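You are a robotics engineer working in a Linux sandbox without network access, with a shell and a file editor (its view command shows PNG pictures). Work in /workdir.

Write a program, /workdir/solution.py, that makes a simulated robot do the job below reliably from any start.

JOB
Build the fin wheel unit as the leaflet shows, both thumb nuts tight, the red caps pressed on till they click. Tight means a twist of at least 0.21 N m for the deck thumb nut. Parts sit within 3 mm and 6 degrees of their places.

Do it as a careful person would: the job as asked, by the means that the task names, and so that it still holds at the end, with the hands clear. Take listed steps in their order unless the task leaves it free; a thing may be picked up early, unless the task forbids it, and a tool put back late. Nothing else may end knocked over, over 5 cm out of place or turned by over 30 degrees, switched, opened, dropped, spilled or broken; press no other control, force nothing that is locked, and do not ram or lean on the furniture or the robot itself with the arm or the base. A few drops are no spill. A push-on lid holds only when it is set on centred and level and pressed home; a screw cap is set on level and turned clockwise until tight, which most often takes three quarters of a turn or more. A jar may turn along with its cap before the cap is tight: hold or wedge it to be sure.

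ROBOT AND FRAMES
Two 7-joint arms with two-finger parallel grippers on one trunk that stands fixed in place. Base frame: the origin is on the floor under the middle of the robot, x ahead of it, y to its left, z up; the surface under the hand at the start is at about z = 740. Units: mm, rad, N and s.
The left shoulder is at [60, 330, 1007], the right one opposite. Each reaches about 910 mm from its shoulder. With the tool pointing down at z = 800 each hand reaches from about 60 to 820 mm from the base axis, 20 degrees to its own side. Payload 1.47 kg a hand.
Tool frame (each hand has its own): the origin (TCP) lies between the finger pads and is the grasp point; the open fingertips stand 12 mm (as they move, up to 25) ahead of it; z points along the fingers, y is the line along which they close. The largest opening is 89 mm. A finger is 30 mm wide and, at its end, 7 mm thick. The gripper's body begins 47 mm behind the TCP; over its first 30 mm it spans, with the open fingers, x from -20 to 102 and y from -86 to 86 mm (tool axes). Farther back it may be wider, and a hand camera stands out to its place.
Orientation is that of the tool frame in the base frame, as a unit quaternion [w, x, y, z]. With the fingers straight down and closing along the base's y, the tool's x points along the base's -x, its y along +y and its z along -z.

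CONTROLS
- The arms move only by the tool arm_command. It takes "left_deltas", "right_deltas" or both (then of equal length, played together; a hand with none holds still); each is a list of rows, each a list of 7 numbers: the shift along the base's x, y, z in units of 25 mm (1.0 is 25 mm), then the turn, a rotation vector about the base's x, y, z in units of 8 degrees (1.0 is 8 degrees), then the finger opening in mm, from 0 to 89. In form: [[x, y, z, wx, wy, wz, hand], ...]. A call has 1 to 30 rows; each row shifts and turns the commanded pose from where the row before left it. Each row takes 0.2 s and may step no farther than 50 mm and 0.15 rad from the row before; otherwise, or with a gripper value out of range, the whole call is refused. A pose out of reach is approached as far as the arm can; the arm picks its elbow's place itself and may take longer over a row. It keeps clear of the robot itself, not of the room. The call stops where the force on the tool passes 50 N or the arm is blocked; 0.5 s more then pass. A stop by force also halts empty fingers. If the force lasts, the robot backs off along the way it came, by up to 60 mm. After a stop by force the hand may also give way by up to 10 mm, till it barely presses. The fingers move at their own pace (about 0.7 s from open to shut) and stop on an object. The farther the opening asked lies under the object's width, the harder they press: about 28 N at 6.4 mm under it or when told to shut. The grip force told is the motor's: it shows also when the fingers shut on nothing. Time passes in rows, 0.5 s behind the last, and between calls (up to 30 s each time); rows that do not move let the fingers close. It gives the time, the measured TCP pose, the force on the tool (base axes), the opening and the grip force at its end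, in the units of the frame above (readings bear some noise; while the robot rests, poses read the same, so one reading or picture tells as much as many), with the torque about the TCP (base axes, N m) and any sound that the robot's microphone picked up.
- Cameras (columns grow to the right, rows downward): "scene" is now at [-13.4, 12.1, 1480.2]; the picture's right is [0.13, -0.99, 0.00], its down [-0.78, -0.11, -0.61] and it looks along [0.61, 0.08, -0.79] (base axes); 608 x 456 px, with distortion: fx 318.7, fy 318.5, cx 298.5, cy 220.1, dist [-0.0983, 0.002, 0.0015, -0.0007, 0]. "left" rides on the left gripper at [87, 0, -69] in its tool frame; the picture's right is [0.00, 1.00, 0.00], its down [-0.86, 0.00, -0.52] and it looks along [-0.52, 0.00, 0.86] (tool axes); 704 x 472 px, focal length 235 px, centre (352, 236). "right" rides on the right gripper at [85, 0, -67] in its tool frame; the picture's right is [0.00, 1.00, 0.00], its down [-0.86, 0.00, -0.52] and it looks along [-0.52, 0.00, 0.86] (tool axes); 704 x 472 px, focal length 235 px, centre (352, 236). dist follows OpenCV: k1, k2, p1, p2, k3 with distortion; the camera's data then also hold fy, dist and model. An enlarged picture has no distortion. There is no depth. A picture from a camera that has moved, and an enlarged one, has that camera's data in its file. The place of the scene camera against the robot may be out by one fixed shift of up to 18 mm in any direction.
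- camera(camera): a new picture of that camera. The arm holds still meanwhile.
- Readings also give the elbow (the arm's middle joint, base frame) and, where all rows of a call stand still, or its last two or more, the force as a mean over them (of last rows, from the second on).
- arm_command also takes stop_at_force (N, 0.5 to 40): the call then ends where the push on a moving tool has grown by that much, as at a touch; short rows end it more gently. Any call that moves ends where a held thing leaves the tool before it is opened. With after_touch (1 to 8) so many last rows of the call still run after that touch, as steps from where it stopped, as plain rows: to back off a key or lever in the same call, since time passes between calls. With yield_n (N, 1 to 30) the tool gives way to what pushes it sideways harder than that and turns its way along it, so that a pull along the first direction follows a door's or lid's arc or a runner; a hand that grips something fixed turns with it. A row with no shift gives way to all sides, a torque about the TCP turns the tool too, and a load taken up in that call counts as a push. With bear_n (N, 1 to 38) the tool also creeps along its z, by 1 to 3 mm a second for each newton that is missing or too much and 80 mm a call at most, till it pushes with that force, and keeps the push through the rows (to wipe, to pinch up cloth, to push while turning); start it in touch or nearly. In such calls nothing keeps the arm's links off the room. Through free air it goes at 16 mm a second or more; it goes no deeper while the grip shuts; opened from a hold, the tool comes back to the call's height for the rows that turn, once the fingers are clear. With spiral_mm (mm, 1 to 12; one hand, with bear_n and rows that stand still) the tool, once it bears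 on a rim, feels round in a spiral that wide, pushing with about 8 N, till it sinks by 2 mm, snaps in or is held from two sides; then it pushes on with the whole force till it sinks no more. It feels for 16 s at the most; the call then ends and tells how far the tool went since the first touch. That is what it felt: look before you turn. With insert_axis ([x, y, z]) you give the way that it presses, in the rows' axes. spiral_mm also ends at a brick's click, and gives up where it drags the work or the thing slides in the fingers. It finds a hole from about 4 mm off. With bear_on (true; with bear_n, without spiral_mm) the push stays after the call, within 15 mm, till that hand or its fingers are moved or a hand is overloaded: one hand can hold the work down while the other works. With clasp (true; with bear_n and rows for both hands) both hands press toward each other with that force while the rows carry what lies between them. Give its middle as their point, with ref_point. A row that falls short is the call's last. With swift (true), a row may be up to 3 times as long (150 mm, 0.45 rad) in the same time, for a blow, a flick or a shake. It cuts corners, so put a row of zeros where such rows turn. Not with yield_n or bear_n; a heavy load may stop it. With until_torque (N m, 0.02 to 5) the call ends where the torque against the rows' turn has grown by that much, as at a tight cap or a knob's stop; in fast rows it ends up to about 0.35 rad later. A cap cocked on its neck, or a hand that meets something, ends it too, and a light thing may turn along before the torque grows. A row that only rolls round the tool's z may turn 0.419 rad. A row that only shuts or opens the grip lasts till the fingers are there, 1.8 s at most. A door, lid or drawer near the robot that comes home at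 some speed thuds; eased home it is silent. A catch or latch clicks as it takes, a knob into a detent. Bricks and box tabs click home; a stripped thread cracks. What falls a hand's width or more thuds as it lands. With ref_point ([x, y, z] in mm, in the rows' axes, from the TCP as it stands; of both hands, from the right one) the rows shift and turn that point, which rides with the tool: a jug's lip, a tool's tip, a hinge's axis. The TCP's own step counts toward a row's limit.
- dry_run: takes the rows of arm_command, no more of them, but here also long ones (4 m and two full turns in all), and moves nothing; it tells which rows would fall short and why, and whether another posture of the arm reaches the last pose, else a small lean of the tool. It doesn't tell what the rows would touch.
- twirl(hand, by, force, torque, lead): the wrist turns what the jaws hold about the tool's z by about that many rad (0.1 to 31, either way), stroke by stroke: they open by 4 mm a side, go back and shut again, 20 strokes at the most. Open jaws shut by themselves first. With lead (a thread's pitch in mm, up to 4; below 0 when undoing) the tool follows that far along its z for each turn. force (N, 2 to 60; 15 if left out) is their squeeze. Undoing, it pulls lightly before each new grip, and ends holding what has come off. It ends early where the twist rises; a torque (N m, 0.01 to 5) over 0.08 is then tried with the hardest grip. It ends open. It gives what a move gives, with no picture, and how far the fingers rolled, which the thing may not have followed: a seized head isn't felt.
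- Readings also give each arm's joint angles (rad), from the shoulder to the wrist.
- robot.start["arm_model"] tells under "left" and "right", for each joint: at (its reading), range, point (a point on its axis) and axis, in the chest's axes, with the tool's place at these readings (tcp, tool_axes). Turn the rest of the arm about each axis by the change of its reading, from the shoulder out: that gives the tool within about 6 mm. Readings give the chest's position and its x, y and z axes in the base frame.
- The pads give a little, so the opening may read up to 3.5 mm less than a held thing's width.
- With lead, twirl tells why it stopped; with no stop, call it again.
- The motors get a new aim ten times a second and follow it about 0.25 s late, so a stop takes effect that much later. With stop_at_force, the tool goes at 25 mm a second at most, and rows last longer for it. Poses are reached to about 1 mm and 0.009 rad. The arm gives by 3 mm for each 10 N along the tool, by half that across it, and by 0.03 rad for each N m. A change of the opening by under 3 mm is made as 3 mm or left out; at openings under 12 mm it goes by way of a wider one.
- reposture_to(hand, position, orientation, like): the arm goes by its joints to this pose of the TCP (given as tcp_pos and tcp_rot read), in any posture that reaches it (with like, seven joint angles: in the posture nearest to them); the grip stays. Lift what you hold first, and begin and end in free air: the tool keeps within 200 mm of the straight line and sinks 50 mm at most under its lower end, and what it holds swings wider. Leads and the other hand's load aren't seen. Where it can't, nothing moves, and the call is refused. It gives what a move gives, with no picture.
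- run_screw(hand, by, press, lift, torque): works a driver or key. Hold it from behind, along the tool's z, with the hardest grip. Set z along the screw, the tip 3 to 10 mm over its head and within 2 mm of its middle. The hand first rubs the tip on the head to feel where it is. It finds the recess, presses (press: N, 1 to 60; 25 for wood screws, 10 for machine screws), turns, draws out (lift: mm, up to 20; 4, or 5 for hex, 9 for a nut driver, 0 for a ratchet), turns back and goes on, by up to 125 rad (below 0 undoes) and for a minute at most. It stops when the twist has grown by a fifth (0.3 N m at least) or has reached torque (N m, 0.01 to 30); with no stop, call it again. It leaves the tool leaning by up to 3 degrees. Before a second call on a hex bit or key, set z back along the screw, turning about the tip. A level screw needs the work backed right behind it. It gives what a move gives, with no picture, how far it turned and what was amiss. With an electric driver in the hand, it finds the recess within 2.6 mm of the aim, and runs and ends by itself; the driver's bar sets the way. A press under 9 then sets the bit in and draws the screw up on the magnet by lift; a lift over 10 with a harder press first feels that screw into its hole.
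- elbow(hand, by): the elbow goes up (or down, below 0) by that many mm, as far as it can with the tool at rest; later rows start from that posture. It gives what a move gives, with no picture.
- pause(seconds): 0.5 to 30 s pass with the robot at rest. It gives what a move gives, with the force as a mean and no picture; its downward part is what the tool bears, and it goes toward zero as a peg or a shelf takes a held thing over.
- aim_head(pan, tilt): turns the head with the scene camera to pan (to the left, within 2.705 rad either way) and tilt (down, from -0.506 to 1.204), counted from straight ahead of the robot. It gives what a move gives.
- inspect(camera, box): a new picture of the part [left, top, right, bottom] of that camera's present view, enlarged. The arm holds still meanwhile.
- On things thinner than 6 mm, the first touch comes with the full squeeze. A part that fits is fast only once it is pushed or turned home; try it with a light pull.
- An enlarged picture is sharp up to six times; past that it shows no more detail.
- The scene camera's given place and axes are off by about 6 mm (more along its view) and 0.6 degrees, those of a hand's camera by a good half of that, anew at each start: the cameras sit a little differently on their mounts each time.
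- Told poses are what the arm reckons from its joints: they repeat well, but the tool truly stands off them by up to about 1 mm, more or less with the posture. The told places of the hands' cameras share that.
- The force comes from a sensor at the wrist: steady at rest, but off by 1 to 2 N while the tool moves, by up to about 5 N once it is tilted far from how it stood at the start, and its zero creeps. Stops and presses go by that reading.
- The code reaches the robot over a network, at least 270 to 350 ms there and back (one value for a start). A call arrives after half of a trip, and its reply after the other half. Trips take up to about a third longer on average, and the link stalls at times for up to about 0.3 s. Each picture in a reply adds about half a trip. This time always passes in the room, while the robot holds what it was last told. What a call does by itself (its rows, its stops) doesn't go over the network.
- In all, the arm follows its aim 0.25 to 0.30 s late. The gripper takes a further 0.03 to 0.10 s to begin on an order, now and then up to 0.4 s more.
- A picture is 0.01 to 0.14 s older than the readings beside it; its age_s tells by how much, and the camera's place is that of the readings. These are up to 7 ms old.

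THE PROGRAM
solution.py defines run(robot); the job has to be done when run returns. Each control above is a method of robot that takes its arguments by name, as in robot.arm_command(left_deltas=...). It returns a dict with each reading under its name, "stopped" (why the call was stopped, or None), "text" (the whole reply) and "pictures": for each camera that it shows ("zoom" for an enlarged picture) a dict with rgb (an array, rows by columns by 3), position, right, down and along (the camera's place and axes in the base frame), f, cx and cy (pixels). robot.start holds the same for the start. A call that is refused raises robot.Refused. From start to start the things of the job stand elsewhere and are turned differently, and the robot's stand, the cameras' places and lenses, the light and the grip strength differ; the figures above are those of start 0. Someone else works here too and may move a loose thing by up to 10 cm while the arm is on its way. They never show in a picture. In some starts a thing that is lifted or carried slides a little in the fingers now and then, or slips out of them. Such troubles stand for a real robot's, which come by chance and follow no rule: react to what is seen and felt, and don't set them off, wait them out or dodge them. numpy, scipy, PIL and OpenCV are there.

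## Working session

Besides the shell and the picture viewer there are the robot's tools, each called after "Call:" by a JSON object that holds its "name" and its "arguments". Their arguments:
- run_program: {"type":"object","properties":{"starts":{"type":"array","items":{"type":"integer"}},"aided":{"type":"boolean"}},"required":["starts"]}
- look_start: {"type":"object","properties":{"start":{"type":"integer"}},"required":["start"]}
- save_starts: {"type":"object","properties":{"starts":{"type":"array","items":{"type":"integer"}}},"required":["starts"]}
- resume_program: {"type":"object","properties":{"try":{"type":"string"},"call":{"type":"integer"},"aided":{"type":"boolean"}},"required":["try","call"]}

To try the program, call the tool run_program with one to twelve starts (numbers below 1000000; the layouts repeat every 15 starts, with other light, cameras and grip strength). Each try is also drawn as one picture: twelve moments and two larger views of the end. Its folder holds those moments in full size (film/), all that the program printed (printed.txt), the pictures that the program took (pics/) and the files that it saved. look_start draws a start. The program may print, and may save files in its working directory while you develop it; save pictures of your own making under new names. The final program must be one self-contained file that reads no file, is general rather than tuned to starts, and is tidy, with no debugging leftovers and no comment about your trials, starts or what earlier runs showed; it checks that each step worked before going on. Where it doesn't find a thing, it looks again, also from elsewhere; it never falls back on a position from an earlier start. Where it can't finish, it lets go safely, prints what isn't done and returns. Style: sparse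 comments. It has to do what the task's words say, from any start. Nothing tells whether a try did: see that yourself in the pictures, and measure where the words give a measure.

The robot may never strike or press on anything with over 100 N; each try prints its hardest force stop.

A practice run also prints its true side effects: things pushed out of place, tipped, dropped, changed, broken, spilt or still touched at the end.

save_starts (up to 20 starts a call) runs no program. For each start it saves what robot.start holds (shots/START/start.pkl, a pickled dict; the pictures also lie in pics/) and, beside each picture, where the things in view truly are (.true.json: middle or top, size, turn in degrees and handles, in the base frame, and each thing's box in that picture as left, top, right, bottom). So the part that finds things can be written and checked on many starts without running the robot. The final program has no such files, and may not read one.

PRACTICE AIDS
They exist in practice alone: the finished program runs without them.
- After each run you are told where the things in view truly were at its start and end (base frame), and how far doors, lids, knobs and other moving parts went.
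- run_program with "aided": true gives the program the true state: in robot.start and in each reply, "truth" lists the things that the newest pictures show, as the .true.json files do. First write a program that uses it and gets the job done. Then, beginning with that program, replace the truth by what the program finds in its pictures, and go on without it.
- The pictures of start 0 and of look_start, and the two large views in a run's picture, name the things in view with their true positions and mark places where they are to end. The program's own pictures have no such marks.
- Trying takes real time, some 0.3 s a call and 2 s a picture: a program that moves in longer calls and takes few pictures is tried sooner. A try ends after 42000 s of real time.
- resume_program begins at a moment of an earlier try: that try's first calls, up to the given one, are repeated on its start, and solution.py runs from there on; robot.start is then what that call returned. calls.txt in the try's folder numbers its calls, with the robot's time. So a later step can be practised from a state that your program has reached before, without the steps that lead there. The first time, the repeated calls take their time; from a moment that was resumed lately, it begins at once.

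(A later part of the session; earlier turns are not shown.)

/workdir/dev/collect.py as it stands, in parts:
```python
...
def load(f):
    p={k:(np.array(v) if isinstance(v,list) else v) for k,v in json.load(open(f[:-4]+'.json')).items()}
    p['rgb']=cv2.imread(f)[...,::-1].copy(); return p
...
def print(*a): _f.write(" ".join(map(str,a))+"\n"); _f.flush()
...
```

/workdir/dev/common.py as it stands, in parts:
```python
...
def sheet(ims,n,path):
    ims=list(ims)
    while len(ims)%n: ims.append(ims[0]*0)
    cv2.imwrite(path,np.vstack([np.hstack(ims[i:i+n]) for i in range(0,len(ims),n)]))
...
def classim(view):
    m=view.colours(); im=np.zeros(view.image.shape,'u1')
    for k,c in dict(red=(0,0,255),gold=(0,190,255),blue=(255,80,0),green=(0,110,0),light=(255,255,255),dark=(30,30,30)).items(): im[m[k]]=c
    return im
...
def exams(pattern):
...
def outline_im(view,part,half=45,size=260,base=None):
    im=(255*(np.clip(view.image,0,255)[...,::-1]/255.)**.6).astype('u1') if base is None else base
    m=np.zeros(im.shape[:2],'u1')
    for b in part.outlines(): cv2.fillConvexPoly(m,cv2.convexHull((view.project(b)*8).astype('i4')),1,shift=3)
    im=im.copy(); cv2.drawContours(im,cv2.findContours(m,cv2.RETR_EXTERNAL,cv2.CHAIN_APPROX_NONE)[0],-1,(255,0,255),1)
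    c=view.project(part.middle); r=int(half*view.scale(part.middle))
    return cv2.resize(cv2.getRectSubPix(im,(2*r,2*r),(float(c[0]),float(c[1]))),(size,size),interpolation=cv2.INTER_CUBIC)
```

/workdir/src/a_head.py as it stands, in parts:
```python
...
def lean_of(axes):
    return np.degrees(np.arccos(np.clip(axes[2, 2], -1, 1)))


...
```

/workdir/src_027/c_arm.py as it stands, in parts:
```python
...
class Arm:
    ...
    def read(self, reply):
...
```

```bash
cd /workdir && grep -v -E "^survey|^cal|sight " runs/029_start0/dbg.txt | cut -c1-190
```

```text
  shut 26.0 [-0.18  0.29  0.29] [1.7 0.4 0.3] [ 1.9 -0.5 -2. ]
KNOCKED wheel cap [460.  80. 740.]
  suspect [461.3   78.58 750.  ] 0.94
  SHORT left hand out of reach, approached as far as the arm can: row 4 (row 4: joint 4 at its end (1 is at the shoulder); short by 16.0 mm and 0.035 rad) [347.4 234.8 871. ]
  OFF [111.97  13.92   1.  ] [ 3.62  6.45 10.12]
  examined [458.8   78.58 754.  ] lean 88 to 68 740.9 0.9 | true [ 1.2  -1.58 -1.  ] dyaw -0.0 tilt 90 z [740.0, 766.0]
TURNOVER left (248, 45) (-32, 0) [460.    80.   752.53] 43
  shut 26.0 37.96103079384085 [ 2.46 -0.69  1.18] [ 0.1  0.2 -0.7]
  turned over [ 0.57 -1.22  2.21] [-0.1 -0.1  0.2] 26.0
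  SHORT left hand out of reach, approached as far as the arm can: row 4 (row 4: joint 4 at its end (1 is at the shoulder); short by 19.0 mm and 0.035 rad) [349.  236.7 872.7]
  OFF [115.03  14.64   2.7 ] [ 3.51  6.9  10.59]
  examined [472.5   66.5  748.43] lean 177 to 61 740.9 0.92 | true [ 0.5  -0.5  -1.43] dyaw 0.0 tilt 180 z [740.0, 754.0]
TURNOVER left (-29, 60) (-32, 15) [460.    80.   754.02] 105
  shut 25.6 38.49959335044784 [-0.12 -1.64 -0.32] [1.8 0.3 0.5]
  turned over [-0.64  0.75  0.04] [-0.4 -0.3 -0.3] 25.6
  SHORT left hand out of reach, approached as far as the arm can: row 4 (row 4: joint 4 at its end (1 is at the shoulder); short by 19.0 mm and 0.035 rad) [349.3 237.1 874. ]
  OFF [115.33  15.04   4.  ] [ 3.55  6.89 10.48]
  examined [457.5   74.   753.79] lean 93 to -33 740.6 0.93 | true [ 1.5   0.   -0.79] dyaw 0.0 tilt 90 z [737.0, 769.0]
TURNOVER right (147, 45) (46, 15) [460.    80.   753.13] 33
  shut 25.6 37.877654612791595 [-0.33 -0.67 -0.29] [0.1 0.1 0.2]
  turned over [0.   0.91 0.38] [0.  0.2 0.1] 25.6
  SHORT left hand out of reach, approached as far as the arm can: row 4 (row 4: joint 4 at its end (1 is at the shoulder); short by 19.0 mm and 0.035 rad) [349.8 236.2 874. ]
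  OFF [115.83  14.14   4.  ] [ 3.2   6.88 10.72]
  examined [466.    87.5  748.07] lean 178 to -87 740.8 0.91 | true [ 1.   -0.5  -1.07] dyaw 0.0 tilt 180 z [740.0, 754.0]
TURNOVER left (3, 60) (-32, 15) [460.    80.   753.96] 105
UNTWIST left [-0.632, -0.089, -0.058, 2.162, 0.0, 1.068, 0.005]
  shut 26.0 38.16893979538696 [-0.76 -0.01  0.14] [1.9 0.5 0.3]
  turned over [0.41 0.08 1.89] [-0.6  0.  -0.1] 26.0
UNTWIST left [-0.827, -0.089, 0.136, 2.161, 0.017, 1.068, -0.003]
  SHORT left hand out of reach, approached as far as the arm can: row 4 (row 4: joint 4 at its end (1 is at the shoulder); short by 19.0 mm and 0.035 rad) [349.1 236.3 874.6]
  OFF [115.13  14.24   4.6 ] [ 3.44  6.66 10.59]
  examined [467.    81.   753.35] lean 88 to 150 740.2 0.93 | true [ 0.    0.   -0.35] dyaw -0.0 tilt 90 z [735.0, 771.0]
TURNOVER left (-30, 60) (-32, 0) [460.    80.   750.45] 28
  shut 25.6 37.966826298670384 [-0.78  1.64 -0.63] [1.8 0.6 0.3]
  turned over [-0.2   0.42  2.64] [-0.1  0.1  0.1] 25.6
  SHORT left hand out of reach, approached as far as the arm can: row 4 (row 4: joint 4 at its end (1 is at the shoulder); short by 18.0 mm and 0.035 rad) [347.5 236.9 872.1]
  OFF [113.53  14.84   2.1 ] [ 3.59  6.61 10.52]
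  examined [456.5   83.5  747.19] lean 3 to -122 741.6 0.93 | true [ 1.5  -0.5  -0.19] dyaw 0.0 tilt 0 z [740.0, 754.0]
RETRY the wheel cap is not yet upright
  suspect [455.3   82.58 750.  ] 0.99
  SHORT left hand out of reach, approached as far as the arm can: row 4 (row 4: joint 4 at its end (1 is at the shoulder); short by 22.0 mm and 0.035 rad) [347.7 238.7 872.2]
  OFF [118.34  13.92   2.2 ] [ 3.56  6.93 11.15]
  examined [456.8   83.08 747.2 ] lean 179 to 67 740.0 0.93 | true [ 1.2  -0.08 -0.2 ] dyaw -0.0 tilt 0 z [740.0, 754.0]
TURNOVER left (-38, 60) (-32, 15) [460.    80.   754.02] 105
  shut 26.0 38.20551486615631 [ 1.19 -1.38 -0.49] [1.6 0.4 0.3]
  turned over [ 0.33 -0.79 -0.82] [-0.8  0.  -0.3] 26.0
  SHORT left hand out of reach, approached as far as the arm can: row 4 (row 4: joint 4 at its end (1 is at the shoulder); short by 18.0 mm and 0.035 rad) [348.1 235.9 873.7]
  OFF [114.13  13.84   3.7 ] [ 3.26  6.7  10.14]
  examined [463.5   81.   753.23] lean 87 to 147 740.0 0.92 | true [ 0.5   0.   -0.23] dyaw -0.0 tilt 90 z [735.0, 771.0]
TURNOVER left (-33, 60) (-32, 0) [460.    80.   750.28] 27
  shut 25.6 37.91957651307287 [0.7  0.17 0.28] [1.7 0.8 0.2]
  turned over [ 0.5  -0.07  1.61] [-0.6  0.3  0.1] 25.6
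  SHORT left hand out of reach, approached as far as the arm can: row 4 (row 4: joint 4 at its end (1 is at the shoulder); short by 19.0 mm and 0.035 rad) [349.2 237.4 873.1]
  OFF [115.23  15.34   3.1 ] [ 3.47  6.54 10.74]
  examined [460.    80.   748.56] lean 179 to 82 741.4 0.92 | true [ 1.    0.   -1.56] dyaw -0.0 tilt 180 z [740.0, 754.0]
TURNOVER left (-38, 60) (-32, 15) [460.    80.   753.97] 105
  shut 26.0 38.03750253813174 [ 0.1  -0.82 -0.92] [1.4 0.9 0.3]
  turned over [ 0.68 -0.56 -0.01] [-1.   0.4 -0.1] 26.0
UNTWIST left [-0.641, -0.087, -0.047, 2.159, -0.002, 1.072, 0.009]
  SHORT left hand out of reach, approached as far as the arm can: row 4 (row 4: joint 4 at its end (1 is at the shoulder); short by 20.0 mm and 0.035 rad) [350.3 236.3 874.3]
  OFF [116.33  14.24   4.3 ] [ 3.6   6.77 10.89]
  examined [466.5   78.   753.45] lean 87 to 149 740.2 0.92 | true [ 0.5   0.   -0.45] dyaw -0.0 tilt 90 z [735.0, 771.0]
TURNOVER left (-31, 60) (-32, 0) [460.    80.   750.31] 27
  shut 26.0 37.94943742168891 [-0.55  0.42  0.17] [1.5 1.  0.5]
  turned over [-0.2   0.03  2.88] [-0.3  0.6  0.6] 26.0
  SHORT left hand out of reach, approached as far as the arm can: row 4 (row 4: joint 4 at its end (1 is at the shoulder); short by 18.0 mm and 0.035 rad) [347.7 235.9 872.2]
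  OFF [113.73  13.84   2.2 ] [ 3.42  6.66 10.33]
  examined [456.5   78.5  746.78] lean 4 to 106 741.0 0.93 | true [ 0.5  -0.5   0.22] dyaw -0.0 tilt 0 z [740.0, 754.0]
  shut 27.9 [-0.6  -0.12  0.29] [0.9 1.2 0.4] [ 1.1  0.8 -0.3]
KNOCKED thumb nut [ 460. -140.  740.]
  suspect [ 461.3  -145.42  750.  ] 0.98
  SHORT right hand out of reach, approached as far as the arm can: row 3 (row 3: the arm would meet the robot's body; short by 23.0 mm and 0.052 rad) [ 287.7 -121.7  874. ]
  OFF [ 69.87 134.46   4.  ] [-5.34  8.62 14.86]
  examined [ 463.3  -138.92  752.7 ] lean 75 to -121 740.0 0.72 | true [ 0.7  -1.08 -0.7 ] dyaw 0.0 tilt 72 z [731.0, 773.0]
TURNOVER right (59, 45) (-10, 30) [ 460.   -400.    755.03] 0
  shut 27.9 39.941744020381066 [-0.05  1.23 -0.14] [0.2 0.3 0.4]
  turned over [ 0.93  1.13 -0.62] [0.2 0.6 0.2] 27.9
  SHORT right hand out of reach, approached as far as the arm can: row 2 (row 2: the arm would meet the robot's body; short by 20.0 mm and 0.052 rad) [ 357.6 -267.1  878.9]
  OFF [160.87  85.72   8.9 ] [-0.12 12.09 18.98]
  examined [ 461.   -396.5   755.13] lean 1 to -125 740.0 0.83 | true [-1.   -1.5  -0.13] dyaw 0.0 tilt 0 z [740.0, 770.0]
  shut 22.0 [-0.32 -0.44 -0.71] [0.3 0.2 0. ] [ 2.1 -0.8 -2. ]
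KNOCKED drive gear [ 460. -200.  740.]
  suspect [ 461.3  -191.42  750.  ] 0.94
  SHORT right hand out of reach, approached as far as the arm can: row 2 (row 2: the arm would meet the robot's body; short by 4.0 mm and 0.0 rad) [ 297.6 -136.7  873.8]
  OFF [ 89.48 140.97   3.8 ] [-4.79  9.55 16.42]
  examined [ 461.3  -176.42  757.73] lean 116 to 56 740.0 0.76 | true [-0.3  -2.58  0.27] dyaw -17.0 tilt 118 z [714.0, 802.0]
TURNOVER right (56, 30) (78, 45) [ 460. -200.  776.] 41
  shut 54.3 66.75179425419927 [-0.4  -0.74  0.05] [-0.4  0.   0.5]
  turned over [0.64 0.09 0.41] [0.2 0.3 0.4] 54.3
  SHORT right hand out of reach, approached as far as the arm can: row 2 (row 2: the arm would meet the robot's body; short by 5.0 mm and 0.017 rad) [ 298.7 -142.5  895.5]
  OFF [ 93.41 139.1   16.5 ] [-4.95  9.97 17.01]
  examined [ 457. -218.  763.] lean 0 to 0 740.0 0.84 | true [-0. -0.  0.] dyaw -2.1 tilt 0 z [740.0, 786.0]
  shut 22.0 [ 0.12  0.15 -0.17] [0.3 0.4 0.2] [ 1.1  0.7 -0.4]
KNOCKED idler gear [540.  80. 740.]
  suspect [551.3   82.58 750.  ] 0.71
  SHORT left hand out of reach, approached as far as the arm can: row 7 (row 7: the arm would meet the robot's body; short by 19.0 mm and 0.035 rad) [331.7 208.5 868.7]
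  OFF [18.53  5.24 -1.3 ] [0.52 1.06 1.32]
  examined [538.3   84.58 762.89] lean 93 to 117 740.7 0.78 | true [ 0.7  -1.58 -0.89] dyaw 0.0 tilt 90 z [735.0, 790.0]
TURNOVER left (-63, 45) (-4, 15) [460.   300.   761.57] 33
  shut 44.1 56.99939236858616 [-0.15 -0.28 -0.17] [0.5 0.5 0.2]
  turned over [-0.97 -0.19  0.1 ] [-1.   0.  -0.2] 44.1
  SHORT left hand out of reach, approached as far as the arm can: row 2 (row 2: joint 4 at its end (1 is at the shoulder); short by 12.0 mm and 0.017 rad) [337.2 416.3 881.9]
  OFF [143.36  95.64  11.9 ] [-1.14 11.39 18.57]
  examined [449.   299.   752.59] lean 4 to -31 740.0 0.61 | true [ 0.    0.   -1.59] dyaw 0.0 tilt 0 z [740.0, 762.0]
UNTWIST left [-0.637, -0.086, -0.052, 2.157, 0.0, 1.07, 0.003]
  shut 48.8 [ 0.27 -0.11 -0.28] [0.3 0.5 0.9] [-0.1  0.6 -0.1]
KNOCKED sealing wheel [540.  40. 740.]
UNTWIST left [-0.707, -0.086, 0.017, 2.159, 0.002, 1.068, 0.009]
  suspect [555.3   40.58 750.  ] 0.34
  examined [536.3   36.58 764.74] lean 88 to -113 740.0 0.34 | true [0.7  0.42 0.26] dyaw 2.7 tilt 90 z [730.0, 799.0]
  suspect [ 345.3  -619.42  750.  ] 0.0
  suspect [531.3   30.58 750.  ] 0.1
  SHORT left hand out of reach, approached as far as the arm can: row 1 (row 1: the arm is stretched; short by 18.0 mm and 0.0 rad) [664.7 117.9 916.2]
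  OFF [-85.44  -0.39   0.07] [-0.22  0.12 -0.1 ]
  suspect [ 345.3  -619.42  750.  ] 0.0
  suspect [533.3   32.58 750.  ] 0.08
  suspect [525.3   60.58 750.  ] 0.43
  SHORT right hand out of reach, approached as far as the arm can: row 7 (row 7: the arm would meet the robot's body; short by 18.0 mm and 0.035 rad) [323.  -93.6 870. ]
  OFF [ 3.29 16.92  0.  ] [-0.8   0.94  1.12]
  SHORT right hand out of reach, approached as far as the arm can: row 6 (row 6: the arm can't take that pose from this posture; short by 27.0 mm and 0.052 rad) [ 489.9 -107.1  874.8]
  OFF [-60.1    4.84  -0.94] [ 1.21 -3.41  4.32]
  examined [537.3   37.58 764.54] lean 91 to -116 740.1 0.31 | true [-0.3  -0.58  0.46] dyaw 5.0 tilt 90 z [730.0, 799.0]
  suspect [ 345.3  -619.42  750.  ] 0.0
  suspect [539.3   -3.42 750.  ] 0.51
  SHORT left hand out of reach, approached as far as the arm can: row 6 (row 6: joint 3, 5, 7 at its end (1 is at the shoulder); short by 9.0 mm and 0.017 rad) [361.7 155.4 870.7]
  OFF [41.17  5.82  0.7 ] [0.94 2.27 2.73]
  SHORT left hand out of reach, approached as far as the arm can: row 3 (row 3: joint 3, 5, 7 at its end (1 is at the shoulder); short by 34.0 mm and 0.052 rad) [368.7  92.2 871.9]
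  OFF [-10.87 164.31  -1.64] [-6.74 -5.9  13.27]
  examined [536.8   37.58 764.44] lean 91 to 69 740.0 0.41 | true [ 0.2  -0.58  0.56] dyaw -1.8 tilt 90 z [730.0, 799.0]
TURNOVER left (249, 30) (39, 30) [520.   400.   758.64] 31
  SHORT left hand out of reach, approached as far as the arm can: row 2 (row 2: joint 3, 5, 7 at its end (1 is at the shoulder); short by 20.0 mm and 0.07 rad) [371.6 136.2 880. ]
  OFF [ -28.4 -473.8  -80. ] [  1.93 -37.61 -69.03]
UNTWIST left [0.525, -0.398, 0.319, 2.946, 1.14, -0.045, -0.841]
  shut 48.8 60.587245879164506 [0.36 0.82 0.11] [-0.9  0.4  0. ]
  turned over [ 1.58  0.25 -0.35] [-1.5  0.  -0.5] 48.8
  SHORT left hand out of reach, approached as far as the arm can: row 4 (row 4: the arm would meet the robot's body; short by 30.0 mm and 0.052 rad) [342.  454.8 877.7]
  OFF [86.03 94.26  7.7 ] [-2.06  8.14 11.74]
  examined [519.   403.   747.72] lean 2 to 28 740.0 0.81 | true [ 1.    0.   -0.72] dyaw 15.1 tilt 180 z [740.0, 754.0]
  shut 48.8 [ 0.6   0.09 -0.28] [1.  0.4 0.4] [0.1 0.6 0.6]
KNOCKED pulling wheel [460. -40. 740.]
UNTWIST left [-0.723, -0.087, 0.033, 2.157, 0.003, 1.072, 0.005]
  suspect [467.3  -35.42 750.  ] 0.27
  SHORT right hand out of reach, approached as far as the arm can: row 6 (row 6: the arm would meet the robot's body; short by 8.0 mm and 0.017 rad) [ 258.7 -153.2  872.2]
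  OFF [ 8.79 38.05  2.2 ] [-1.62  1.8   3.84]
  examined [448.3  -34.42 770.5 ] lean 84 to 56 745.6 0.02 | true [ 4.7  -3.58 -5.5 ] dyaw 9.7 tilt 90 z [730.0, 799.0]
  suspect [ 345.3  -619.42  750.  ] 0.0
UNTWIST right [-0.728, -0.087, 0.042, 2.159, -0.002, 1.068, 0.009]
  suspect [ 453.3  -139.42  750.  ] 1.0
  SHORT right hand out of reach, approached as far as the arm can: row 3 (row 3: the arm would meet the robot's body; short by 24.0 mm and 0.052 rad) [ 278.4 -116.5  872.9]
  OFF [ 66.29 138.54   2.9 ] [-5.24  8.8  15.  ]
  examined [ 416.3  -178.42  802.  ] lean 126 to 158 778.8 -0.19 | true [ 36.7  140.42 -37.  ] dyaw 2.5 tilt 90 z [730.0, 799.0]
  suspect [437.3  -91.42 750.  ] 0.92
  SHORT right hand out of reach, approached as far as the arm can: row 3 (row 3: the arm would meet the robot's body; short by 15.0 mm and 0.035 rad) [257.5 -96.7 873.6]
  OFF [ 46.87 136.71   3.6 ] [-6.15  7.28 13.73]
  examined [446.3  -33.42 772.  ] lean 76 to 66 746.6 0.05 | true [ 6.7  -4.58 -7.  ] dyaw -24.8 tilt 90 z [730.0, 799.0]
  suspect [ 493.3  -169.42  750.  ] 0.84
  SHORT right hand out of reach, approached as far as the arm can: row 4 (row 4: joint 4 at its end (1 is at the shoulder); short by 30.0 mm and 0.052 rad) [ 307.6 -151.6  873.6]
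  OFF [ 65.49 109.71   3.6 ] [-3.61  7.52 11.86]
  examined [ 419.3  -190.42  800.  ] lean 62 to -30 775.1 -0.18 | true [ 33.7  152.42 -35.  ] dyaw -12.0 tilt 90 z [730.0, 799.0]
  suspect [543.3  -25.42 750.  ] 1.0
  examined [584.3  -97.92 753.23] lean 15 to 2 740.0 -0.1 | true [-131.3    59.92   11.77] dyaw 4.8 tilt 90 z [730.0, 799.0]
  suspect [511.3   30.58 750.  ] 1.0
  examined [437.3  -46.42 784.  ] lean 102 to 138 758.9 -0.05 | true [ 15.7    8.42 -19.  ] dyaw 17.8 tilt 90 z [730.0, 799.0]
  suspect [ 611.3  -151.42  750.  ] 1.0
  examined [583.3  -95.42 753.68] lean 17 to 76 740.0 -0.1 | true [-130.3    57.42   11.32] dyaw 29.1 tilt 90 z [730.0, 799.0]
  suspect [419.3  396.58 750.  ] 0.43
  SHORT left hand out of reach, approached as far as the arm can: row 1 (row 1: the arm would meet the robot's body; short by 21.0 mm and 0.052 rad) [300.7 507.7 873.3]
  OFF [144.02 159.06   3.3 ] [-5.36 13.44 24.87]
  SHORT left hand out of reach, approached as far as the arm can: row 3 (row 3: joint 4 at its end (1 is at the shoulder); short by 34.0 mm and 0.105 rad) [317.1 442.9 874.2]
  OFF [-41.18 196.06   0.66] [ 0.05 -0.29 38.54]
  examined [394.3  399.08 769.2 ] lean 108 to -180 744.1 0.26 | true [  58.7  -437.08   -4.2 ] dyaw 6.3 tilt 90 z [730.0, 799.0]
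  suspect [419.3  488.58 750.  ] 0.42
  SHORT left hand out of reach, approached as far as the arm can: row 2 (row 2: joint 4 at its end (1 is at the shoulder); short by 20.0 mm and 0.035 rad) [260.1 541.3 872.6]
  OFF [ 85.33 159.85   2.6 ] [-6.9   9.99 19.48]
  SHORT left hand out of reach, approached as far as the arm can: row 1 (row 1: joint 4 at its end (1 is at the shoulder); short by 21.0 mm and 0.07 rad) [266.9 533.4 873. ]
  OFF [-127.42  206.8    -0.54] [ 0.99 -2.43 42.19]
< truncated lines 177-186 >
...r as the arm can: row 2 (row 2: joint 4 at its end (1 is at the shoulder); short by 32.0 mm and 0.07 rad) [ 331.9 -237.2  875.7]
  OFF [162.78 102.     5.7 ] [-1.13 13.01 21.6 ]
  SHORT right hand out of reach, approached as far as the arm can: row 1 (row 1: joint 4 at its end (1 is at the shoulder); short by 22.0 mm and 0.07 rad) [ 333.9 -247.2  876. ]
  OFF [ -1.48 246.06   0.26] [-0.18 -2.   45.09]
  examined [ 395.8  -351.42  765.15] lean 108 to -164 740.0 0.07 | true [ 57.2  313.42  -0.15] dyaw 12.2 tilt 90 z [730.0, 799.0]
  suspect [ 431.3  -315.42  750.  ] 0.78
  SHORT right hand out of reach, approached as far as the arm can: row 2 (row 2: joint 4 at its end (1 is at the shoulder); short by 34.0 mm and 0.07 rad) [ 314.4 -199.7  874.8]
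  OFF [150.4  125.11   4.8 ] [-2.83 13.12 22.13]
  SHORT right hand out of reach, approached as far as the arm can: row 1 (row 1: joint 4 at its end (1 is at the shoulder); short by 22.0 mm and 0.07 rad) [ 317.5 -209.6  875.7]
  OFF [-31.94 245.4   -0.04] [-0.23 -1.47 46.02]
  examined [ 398.3  -218.92  766.7 ] lean 106 to 180 741.5 0.23 | true [ 54.7  180.92  -1.7 ] dyaw 28.0 tilt 90 z [730.0, 799.0]
  suspect [ 425.3  -265.42  750.  ] 0.61
UNTWIST right [-0.63, -0.082, -0.056, 2.154, -0.01, 1.072, 0.021]
  SHORT right hand out of reach, approached as far as the arm can: row 1 (row 1: the arm would meet the robot's body; short by 30.0 mm and 0.07 rad) [ 312.1 -146.   875.5]
  OFF [150.38 164.89   5.5 ] [-5.7  13.71 25.97]
  SHORT right hand out of reach, approached as far as the arm can: row 1 (row 1: the arm would meet the robot's body; short by 34.0 mm and 0.105 rad) [ 312.1 -145.9  875.6]
  OFF [-50.99 268.84  -0.14] [ 0.18 -0.26 51.93]
  examined [ 397.3  -187.42  765.17] lean 106 to 180 740.0 0.31 | true [ 55.7  149.42  -0.17] dyaw 5.6 tilt 90 z [730.0, 799.0]
  suspect [411.3  574.58 750.  ] 0.65
  SHORT left hand out of reach, approached as far as the arm can: row 3 (row 3: the arm would meet the robot's body; short by 28.0 mm and 0.052 rad) [236.7 573.1 873.4]
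  OFF [ 44.91 150.45   3.4 ] [-7.12  7.62 15.81]
  examined [379.3  601.58 765.45] lean 122 to -177 741.5 0.02 | true [  73.7  -639.58   -0.45] dyaw -3.5 tilt 90 z [730.0, 799.0]
  suspect [411.3  524.58 750.  ] 0.61
  SHORT left hand out of reach, approached as far as the arm can: row 2 (row 2: joint 4 at its end (1 is at the shoulder); short by 12.0 mm and 0.017 rad) [246.5 555.6 872.3]
  OFF [ 69.09 159.73   2.3 ] [-6.91  9.18 18.08]
  SHORT left hand out of reach, approached as far as the arm can: row 1 (row 1: joint 4 at its end (1 is at the shoulder); short by 11.0 mm and 0.035 rad) [260.3 540.7 872.9]
  OFF [-140.76  180.35   -0.64] [ 1.22 -2.64 39.01]
  examined [383.3  564.58 764.83] lean 61 to 0 740.0 0.09 | true [  69.7  -602.58    0.17] dyaw -2.7 tilt 90 z [730.0, 799.0]
  suspect [411.3  624.58 750.  ] 0.59
  SHORT left hand out of reach, approached as far as the arm can: row 4 (row 4: joint 4 at its end (1 is at the shoulder); short by 30.0 mm and 0.052 rad) [231.  578.4 871.6]
  OFF [ 24.74 124.79   1.6 ] [-6.14  5.69 11.48]
  examined [371.3  608.58 760.54] lean 38 to 3 740.0 -0.01 | true [  81.7  -646.58    4.46] dyaw -8.6 tilt 90 z [730.0, 799.0]
  suspect [413.3  238.58 750.  ] 0.61
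  SHORT left hand out of reach, approached as far as the arm can: row 1 (row 1: joint 4 at its end (1 is at the shoulder); short by 8.0 mm and 0.017 rad) [340.6 385.4 874.1]
  OFF [185.58  79.28   4.1 ] [ 0.67 13.41 23.22]
  SHORT left hand out of reach, approached as far as the arm can: row 1 (row 1: joint 4 at its end (1 is at the shoulder); short by 22.0 mm and 0.07 rad) [340.9 375.6 874.3]
  OFF [ 46.16 246.92   0.76] [-0.26 -1.18 47.66]
  examined [401.3  256.08 787.19] lean 98 to -179 762.3 0.31 | true [  51.7  -294.08  -22.19] dyaw 3.2 tilt 90 z [730.0, 799.0]
  suspect [413.3  182.58 750.  ] 0.6
  SHORT left hand out of reach, approached as far as the arm can: row 2 (row 2: joint 4 at its end (1 is at the shoulder); short by 28.0 mm and 0.07 rad) [350.7 333.7 873.6]
  OFF [183.52  47.7    3.6 ] [ 2.79 12.72 20.78]
  SHORT left hand out of reach, approached as far as the arm can: row 1 (row 1: joint 4 at its end (1 is at the shoulder); short by 11.0 mm and 0.035 rad) [346.3 313.1 873.2]
  OFF [ 67.04 223.5   -0.34] [-1.12 -1.42 42.28]
  examined [406.3  187.58 764.91] lean 98 to 179 740.0 0.43 | true [  46.7  -225.58    0.09] dyaw 13.3 tilt 90 z [730.0, 799.0]
TURNOVER right (-1, 60) (36, 15) [460.   -40.   755.97] 23
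UNTWIST left [-0.632, -0.087, -0.054, 2.159, -0.007, 1.07, 0.016]
  shut 0.0 60.6120294057903 [0.64 0.44 0.53] [0.2 0.2 0.1]
RETRY the grip missed
  suspect [467.3  -35.42 750.  ] 0.28
  SHORT right hand out of reach, approached as far as the arm can: row 6 (row 6: the arm would meet the robot's body; short by 7.0 mm and 0.017 rad) [ 258.7 -152.2  871.4]
  OFF [ 8.79 39.05  1.4 ] [-1.33  1.98  3.32]
  examined [447.3  -33.42 771.5 ] lean 81 to 56 746.4 0.01 | true [ 5.7  -4.58 -6.5 ] dyaw 5.5 tilt 90 z [730.0, 799.0]
  suspect [ 345.3  -619.42  750.  ] 0.0
UNTWIST right [-0.73, -0.087, 0.042, 2.159, 0.005, 1.066, 0.007]
  suspect [ 451.3  -139.42  750.  ] 1.0
  SHORT right hand out of reach, approached as far as the arm can: row 3 (row 3: the arm would meet the robot's body; short by 26.0 mm and 0.052 rad) [ 275.7 -115.4  874.2]
  OFF [ 65.36 140.12   4.2 ] [-5.63  8.51 15.36]
  examined [ 417.3  -176.92  802.  ] lean 54 to -25 778.2 -0.19 | true [ 35.7  138.92 -37.  ] dyaw 2.3 tilt 90 z [730.0, 799.0]
  suspect [437.3  -91.42 750.  ] 0.93
  SHORT right hand out of reach, approached as far as the arm can: row 3 (row 3: the arm would meet the robot's body; short by 14.0 mm and 0.035 rad) [257.4 -98.5 873.8]
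  OFF [ 46.77 134.91   3.8 ] [-6.1   7.45 13.51]
  examined [453.8  -33.42 765.22] lean 103 to -123 740.0 0.22 | true [-0.8  -4.58 -0.22] dyaw -19.7 tilt 90 z [730.0, 799.0]
  suspect [ 493.3  -167.42  750.  ] 0.87
  SHORT right hand out of reach, approached as far as the arm can: row 4 (row 4: joint 4 at its end (1 is at the shoulder); short by 29.0 mm and 0.052 rad) [ 306.8 -151.8  873.3]
  OFF [ 64.31 108.53   3.3 ] [-3.71  7.65 11.47]
  examined [ 420.3  -189.42  802.  ] lean 61 to -26 777.3 -0.19 | true [ 32.7  151.42 -37.  ] dyaw 0.2 tilt 90 z [730.0, 799.0]
  SHORT right hand out of reach, approached as far as the arm can: row 3 (row 3: joint 1 at its end (1 is at the shoulder); short by 23.0 mm and 0.0 rad) [721.5  66.6 912.3]
  OFF [-24.03  -0.73   0.61] [ 0.23 -0.17  0.14]
  suspect [525.3  -31.42 750.  ] 1.0
UNTWIST right [-0.628, -0.087, -0.058, 2.157, -0.007, 1.072, 0.017]
  SHORT right hand out of reach, approached as far as the arm can: row 6 (row 6: the arm would meet the robot's body; short by 19.0 mm and 0.035 rad) [ 314.9 -125.7  870.9]
  OFF [15.32 49.22  0.9 ] [-1.94  2.57  3.94]
  examined [443.3  -35.42 777.  ] lean 76 to 72 751.7 0.05 | true [  9.7   -2.58 -12.  ] dyaw 15.1 tilt 90 z [730.0, 799.0]
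  suspect [495.3   20.58 750.  ] 1.0
  SHORT right hand out of reach, approached as far as the arm can: row 7 (row 7: the arm would meet the robot's body; short by 22.0 mm and 0.035 rad) [ 291.3 -124.3  869.5]
  OFF [ 5.02 22.01 -0.5 ] [-1.01  1.46  1.76]
  examined [447.3  -39.42 768.5 ] lean 106 to 55 743.3 0.15 | true [ 5.7   1.42 -3.5 ] dyaw 7.0 tilt 90 z [730.0, 799.0]
  suspect [ 589.3  -159.42  750.  ] 1.0
  SHORT right hand out of reach, approached as far as the arm can: row 6 (row 6: the arm would meet the robot's body; short by 11.0 mm and 0.017 rad) [ 357.6 -204.   870. ]
  OFF [23.22 36.4   0.  ] [-1.    2.2   3.59]
  examined [584.3  -97.42 747.  ] lean 180 to 0 740.0 -0.04 | true [-131.3    59.42   18.  ] dyaw 12.0 tilt 90 z [730.0, 799.0]
UNTWIST right [-0.696, -0.086, 0.009, 2.157, 0.0, 1.075, 0.017]
  suspect [417.3  408.58 750.  ] 0.43
  SHORT left hand out of reach, approached as far as the arm can: row 1 (row 1: the arm would meet the robot's body; short by 21.0 mm and 0.052 rad) [295.2 515.6 874.1]
  OFF [138.79 163.66   4.1 ] [-6.18 13.28 24.82]
  SHORT left hand out of reach, approached as far as the arm can: row 3 (row 3: joint 4 at its end (1 is at the shoulder); short by 34.0 mm and 0.105 rad) [312.8 451.6 874.3]
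  OFF [-48.48 194.74   0.76] [ 0.07 -0.16 38.43]
  examined [392.3  393.58 769.12] lean 110 to -178 744.2 0.19 | true [  60.7  -431.58   -4.12] dyaw -23.6 tilt 90 z [730.0, 799.0]
  suspect [419.3  498.58 750.  ] 0.42
  SHORT left hand out of reach, approached as far as the arm can: row 2 (row 2: joint 4 at its end (1 is at the shoulder); short by 17.0 mm and 0.035 rad) [258.  545.  872.6]
  OFF [ 80.69 159.16   2.6 ] [-6.63  9.63 18.95]
  SHORT left hand out of reach, approached as far as the arm can: row 1 (row 1: joint 4 at its end (1 is at the shoulder); short by 20.0 mm and 0.052 rad) [265.5 535.5 873.2]
  OFF [-132.56  199.75   -0.34] [ 0.99 -2.73 41.28]
  examined [384.3  562.58 764.83] lean 61 to 0 740.2 0.09 | true [  68.7  -600.58    0.17] dyaw 11.8 tilt 90 z [730.0, 799.0]
  suspect [419.3  334.58 750.  ] 0.39
  SHORT left hand out of reach, approached as far as the arm can: row 1 (row 1: joint 4 at its end (1 is at the shoulder); short by 12.0 mm and 0.035 rad) [314.3 457.9 873.5]
  OFF [161.95 126.02   3.5 ] [-2.96 13.53 23.77]
  SHORT left hand out of reach, approached as far as the arm can: row 1 (row 1: joint 4 at its end (1 is at the shoulder); short by 21.0 mm and 0.07 rad) [317.8 446.8 873. ]
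  OFF [-16.2  248.96  -0.54] [-0.33 -0.84 48.65]
  examined [398.3  320.08 766.11] lean 105 to -178 741.1 0.32 | true [  54.7  -358.08   -1.11] dyaw 7.8 tilt 90 z [730.0, 799.0]
UNTWIST left [-0.668, -0.087, -0.023, 2.159, 0.002, 1.07, 0.007]
  suspect [ 439.3  -363.42  750.  ] 0.92
  SHORT right hand out of reach, approached as far as the arm can: row 2 (row 2: joint 4 at its end (1 is at the shoulder); short by 32.0 mm and 0.07 rad) [ 338.4 -233.   875.4]
  OFF [165.44 105.86   5.4 ] [-1.19 12.71 21.88]
  SHORT right hand out of reach, approached as far as the arm can: row 2 (row 2: joint 4 at its end (1 is at the shoulder); short by 12.0 mm and 0.035 rad) [ 341.2 -286.7  876.1]
  OFF [  1.19 205.44   0.36] [-0.34 -0.99 37.6 ]
  examined [ 403.3  -261.42  766.59] lean 102 to 179 741.5 0.3 | true [ 49.7  223.42  -1.59] dyaw -10.1 tilt 90 z [730.0, 799.0]
  suspect [ 433.3  -313.42  750.  ] 0.83
  SHORT right hand out of reach, approached as far as the arm can: row 1 (row 1: joint 4 at its end (1 is at the shoulder); short by 3.0 mm and 0.0 rad) [ 316.4 -198.5  874.9]
  OFF [150.35 125.69   4.9 ] [-3.09 12.63 22.1 ]
  SHORT right hand out of reach, approached as far as the arm can: row 1 (row 1: joint 4 at its end (1 is at the shoulder); short by 22.0 mm and 0.07 rad) [ 319.4 -208.9  875. ]
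  OFF [-32.69 244.68  -0.74] [ 0.16 -1.66 45.81]
  examined [ 397.3  -211.42  769.92] lean 73 to 0 744.5 0.19 | true [ 55.7  173.42  -4.92] dyaw -19.1 tilt 90 z [730.0, 799.0]
  suspect [ 427.3  -263.42  750.  ] 0.67
UNTWIST right [-0.646, -0.087, -0.044, 2.159, -0.002, 1.068, 0.009]
  SHORT right hand out of reach, approached as far as the arm can: row 2 (row 2: joint 4 at its end (1 is at the shoulder); short by 33.0 mm and 0.07 rad) [ 295.3 -165.8  875.6]
  OFF [131.38 144.23   5.6 ] [-4.56 12.31 21.84]
  SHORT right hand out of reach, approached as far as the arm can: row 1 (row 1: joint 4 at its end (1 is at the shoulder); short by 22.0 mm and 0.07 rad) [ 299.4 -175.2  875.8]
  OFF [-66.28 238.     0.06] [ 0.21 -1.87 45.53]
  examined [ 391.3  -184.92  773.83] lean 109 to -179 748.7 0.12 | true [ 61.7  146.92  -8.83] dyaw -8.6 tilt 90 z [730.0, 799.0]
UNTWIST right [-0.644, -0.086, -0.047, 2.157, -0.003, 1.07, 0.007]
  suspect [411.3  582.58 750.  ] 0.64
  SHORT left hand out of reach, approached as far as the arm can: row 3 (row 3: joint 4 at its end (1 is at the shoulder); short by 22.0 mm and 0.052 rad) [235.8 573.1 872.2]
  OFF [ 41.68 145.77   2.2 ] [-6.72  7.49 14.84]
  examined [378.3  599.58 764.44] lean 59 to 5 740.0 0.01 | true [  74.7  -637.58    0.56] dyaw -21.1 tilt 90 z [730.0, 799.0]
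  suspect [411.3  526.58 750.  ] 0.61
  SHORT left hand out of reach, approached as far as the arm can: row 2 (row 2: joint 4 at its end (1 is at the shoulder); short by 12.0 mm and 0.017 rad) [245.1 557.1 872.9]
  OFF [ 67.13 160.25   2.9 ] [-7.18  8.94 17.97]
  SHORT left hand out of reach, approached as far as the arm can: row 1 (row 1: joint 4 at its end (1 is at the shoulder); short by 11.0 mm and 0.035 rad) [259.3 542.  873.5]
  OFF [-142.48  179.77   -0.04] [ 1.23 -2.63 38.71]
  examined [383.3  562.08 764.25] lean 120 to -178 740.0 0.12 | true [  69.7  -600.08    0.75] dyaw -4.6 tilt 90 z [730.0, 799.0]
  suspect [411.3  394.58 750.  ] 0.6
  SHORT left hand out of reach, approached as far as the arm can: row 1 (row 1: joint 4 at its end (1 is at the shoulder); short by 14.0 mm and 0.035 rad) [288.8 500.5 872.8]
  OFF [140.19 153.49   2.8 ] [-5.42 12.67 24.34]
  SHORT left hand out of reach, approached as far as the arm can: row 1 (row 1: joint 4 at its end (1 is at the shoulder); short by 28.0 mm and 0.087 rad) [291.  495.1 873.7]
  OFF [-59.27 249.48   0.16] [ 0.14 -1.2  50.26]
  examined [390.8  359.08 764.75] lean 113 to -176 740.0 0.19 | true [  62.2  -397.08    0.25] dyaw 26.6 tilt 90 z [730.0, 799.0]
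  suspect [413.3  238.58 750.  ] 0.61
  SHORT left hand out of reach, approached as far as the arm can: row 1 (row 1: joint 4 at its end (1 is at the shoulder); short by 8.0 mm and 0.017 rad) [340.7 384.5 872.4]
  OFF [185.68  78.38   2.4 ] [ 0.73 13.54 23.11]
  SHORT left hand out of reach, approached as far as the arm can: row 1 (row 1: joint 4 at its end (1 is at the shoulder); short by 22.0 mm and 0.07 rad) [340.6 373.9 872.8]
  OFF [ 45.86 245.22  -0.74] [-0.39 -1.1  47.74]
  examined [403.3  239.08 769.21] lean 100 to -178 744.0 0.37 | true [  49.7  -277.08   -4.21] dyaw -21.4 tilt 90 z [730.0, 799.0]
  suspect [411.3  186.58 750.  ] 0.58
  SHORT left hand out of reach, approached as far as the arm can: row 2 (row 2: joint 4 at its end (1 is at the shoulder); short by 29.0 mm and 0.07 rad) [348.1 338.5 873.3]
  OFF [183.71  50.39   3.3 ] [ 2.52 12.67 21.13]
  SHORT left hand out of reach, approached as far as the arm can: row 1 (row 1: joint 4 at its end (1 is at the shoulder); short by 22.0 mm and 0.07 rad) [347.  328.2 873.8]
  OFF [ 68.82 235.45   0.26] [-0.83 -1.52 44.5 ]
  examined [404.8  193.58 766.2 ] lean 98 to -178 741.1 0.38 | true [  48.2  -231.58   -1.2 ] dyaw 20.3 tilt 90 z [730.0, 799.0]
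  suspect [413.3  124.58 750.  ] 0.56
  SHORT left hand out of reach, approached as far as the arm can: row 2 (row 2: joint 4 at its end (1 is at the shoulder); short by 8.0 mm and 0.017 rad) [350.9 282.9 873.3]
  OFF [168.05  23.56   3.3 ] [ 4.31 10.29 17.49]
  examined [394.3  139.58 762.71] lean 129 to -146 740.0 -0.17 | true [  58.7  -177.58    2.29] dyaw 9.5 tilt 90 z [730.0, 799.0]
```

```bash
cd /workdir && cat > /tmp/t.py <<'EOF'
exec(open('/workdir/dev/common.py').read())
E=list(exams('029*')); print(len(E)); 
rows=[]
for k in (0,1,2,11,13,15,17,20,21):
    d=E[k]; print(k,d['name'],round(d['part'].fit,2),round(lean_of(d['part'].axes)))
    h=d['shape'].radius+16
    rows+=[outline_im(v,d['part'],h,200) for v in d['views']]+[outline_im(v,d['part'],h,200,classim(v)) for v in d['views']]
sheet(rows,6,'/workdir/dev/o.png')
EOF
python3 /tmp/t.py
```

```text
58
0 wheel cap 0.9 88
1 wheel cap 0.92 177
2 wheel cap 0.93 93
11 thumb nut 0.72 75
13 drive gear 0.76 116
15 idler gear 0.78 93
17 sealing wheel 0.34 88
20 sealing wheel 0.81 2
21 pulling wheel 0.02 84
```

View /workdir/dev/o.png

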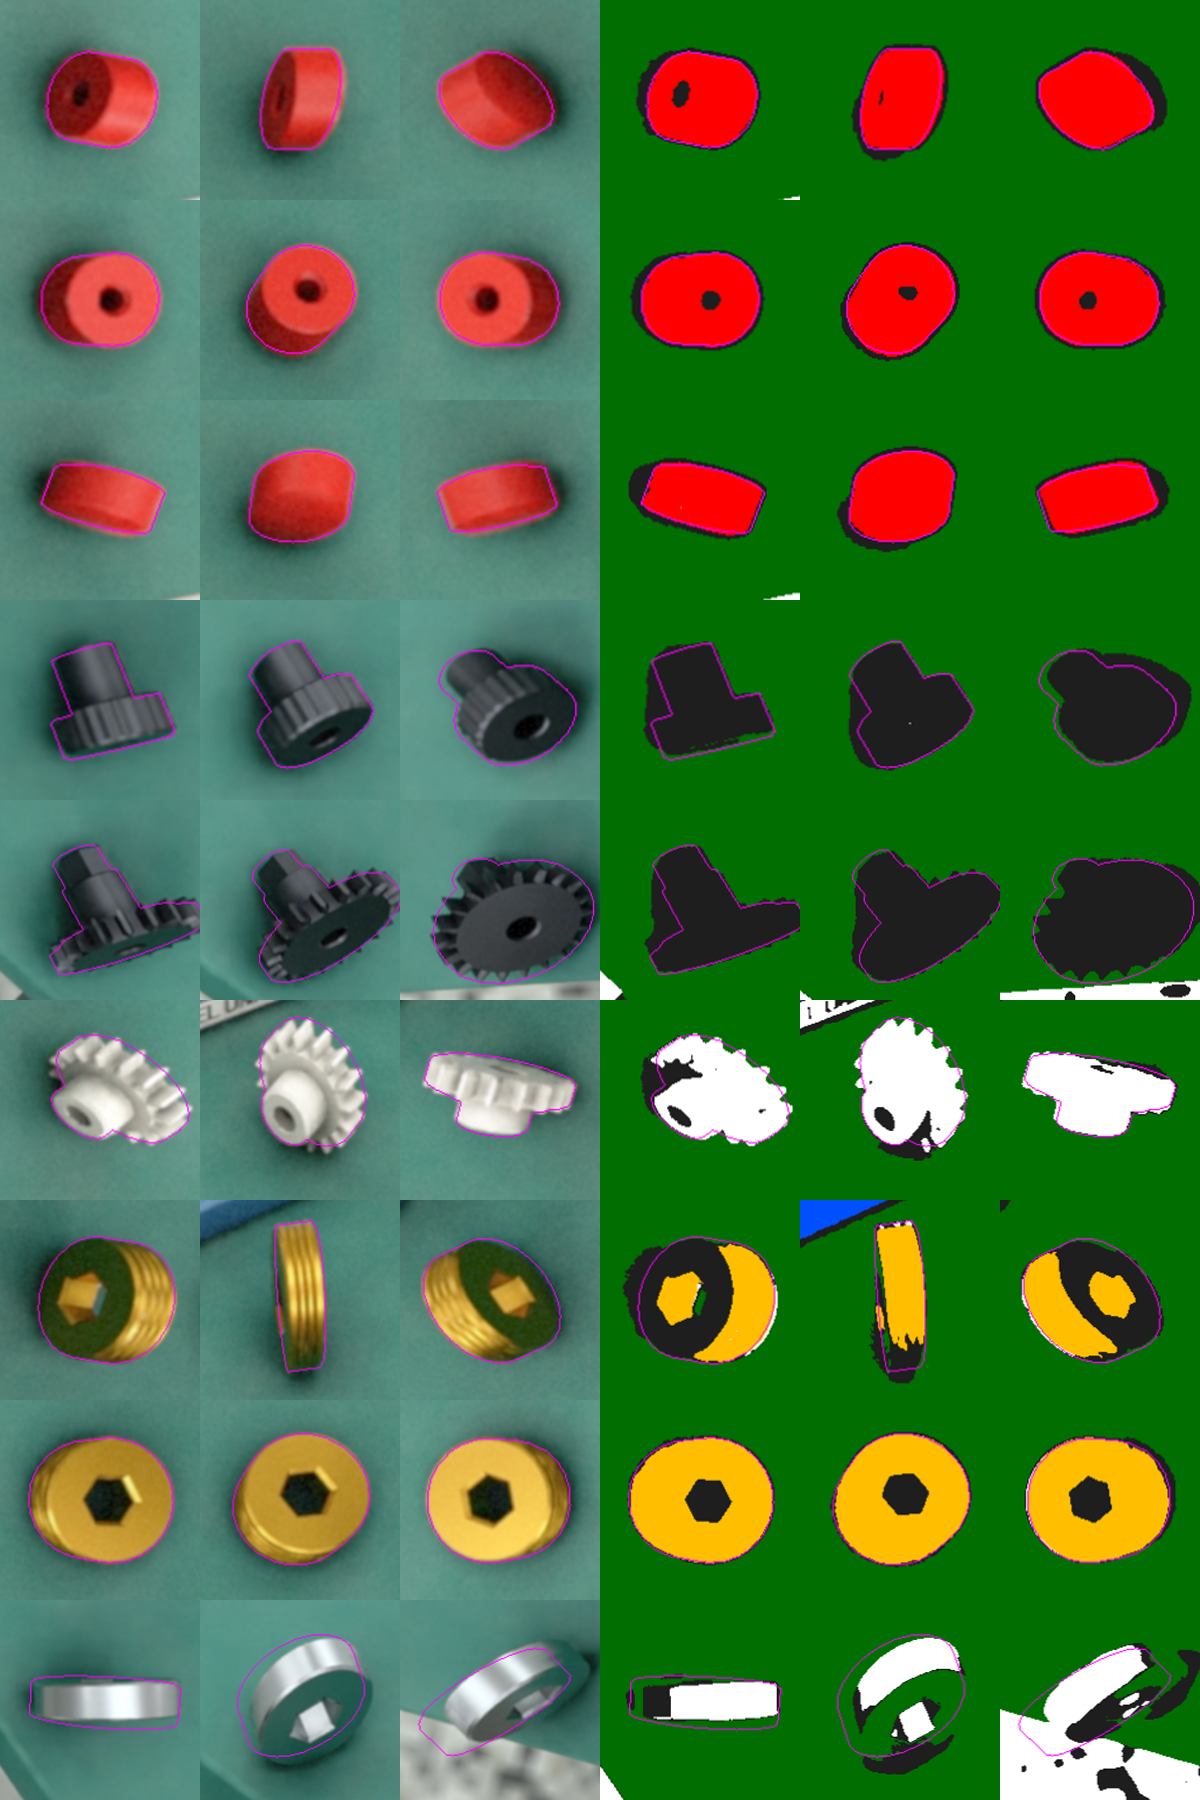

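```bash
cd /workdir && cat > /tmp/t.py <<'EOF'
exec(open('/workdir/dev/common.py').read())
fs=[f for f in sorted(glob.glob('/workdir/runs/029_start0/pics/*zoom*.json')) if 'true' not in f]
w=[f for f in fs if json.load(open(f))['f']<300]; print(len(fs),len(w))
sheet([cv2.imread(f[:-5]+'.png') for f in w[:4]],2,'/workdir/dev/o.png')
EOF
python3 /tmp/t.py; ls runs/029_start0/pics | head -5
```

```text
241 17
000_left.json
000_left.png
000_right.json
000_right.png
000_scene.json
```

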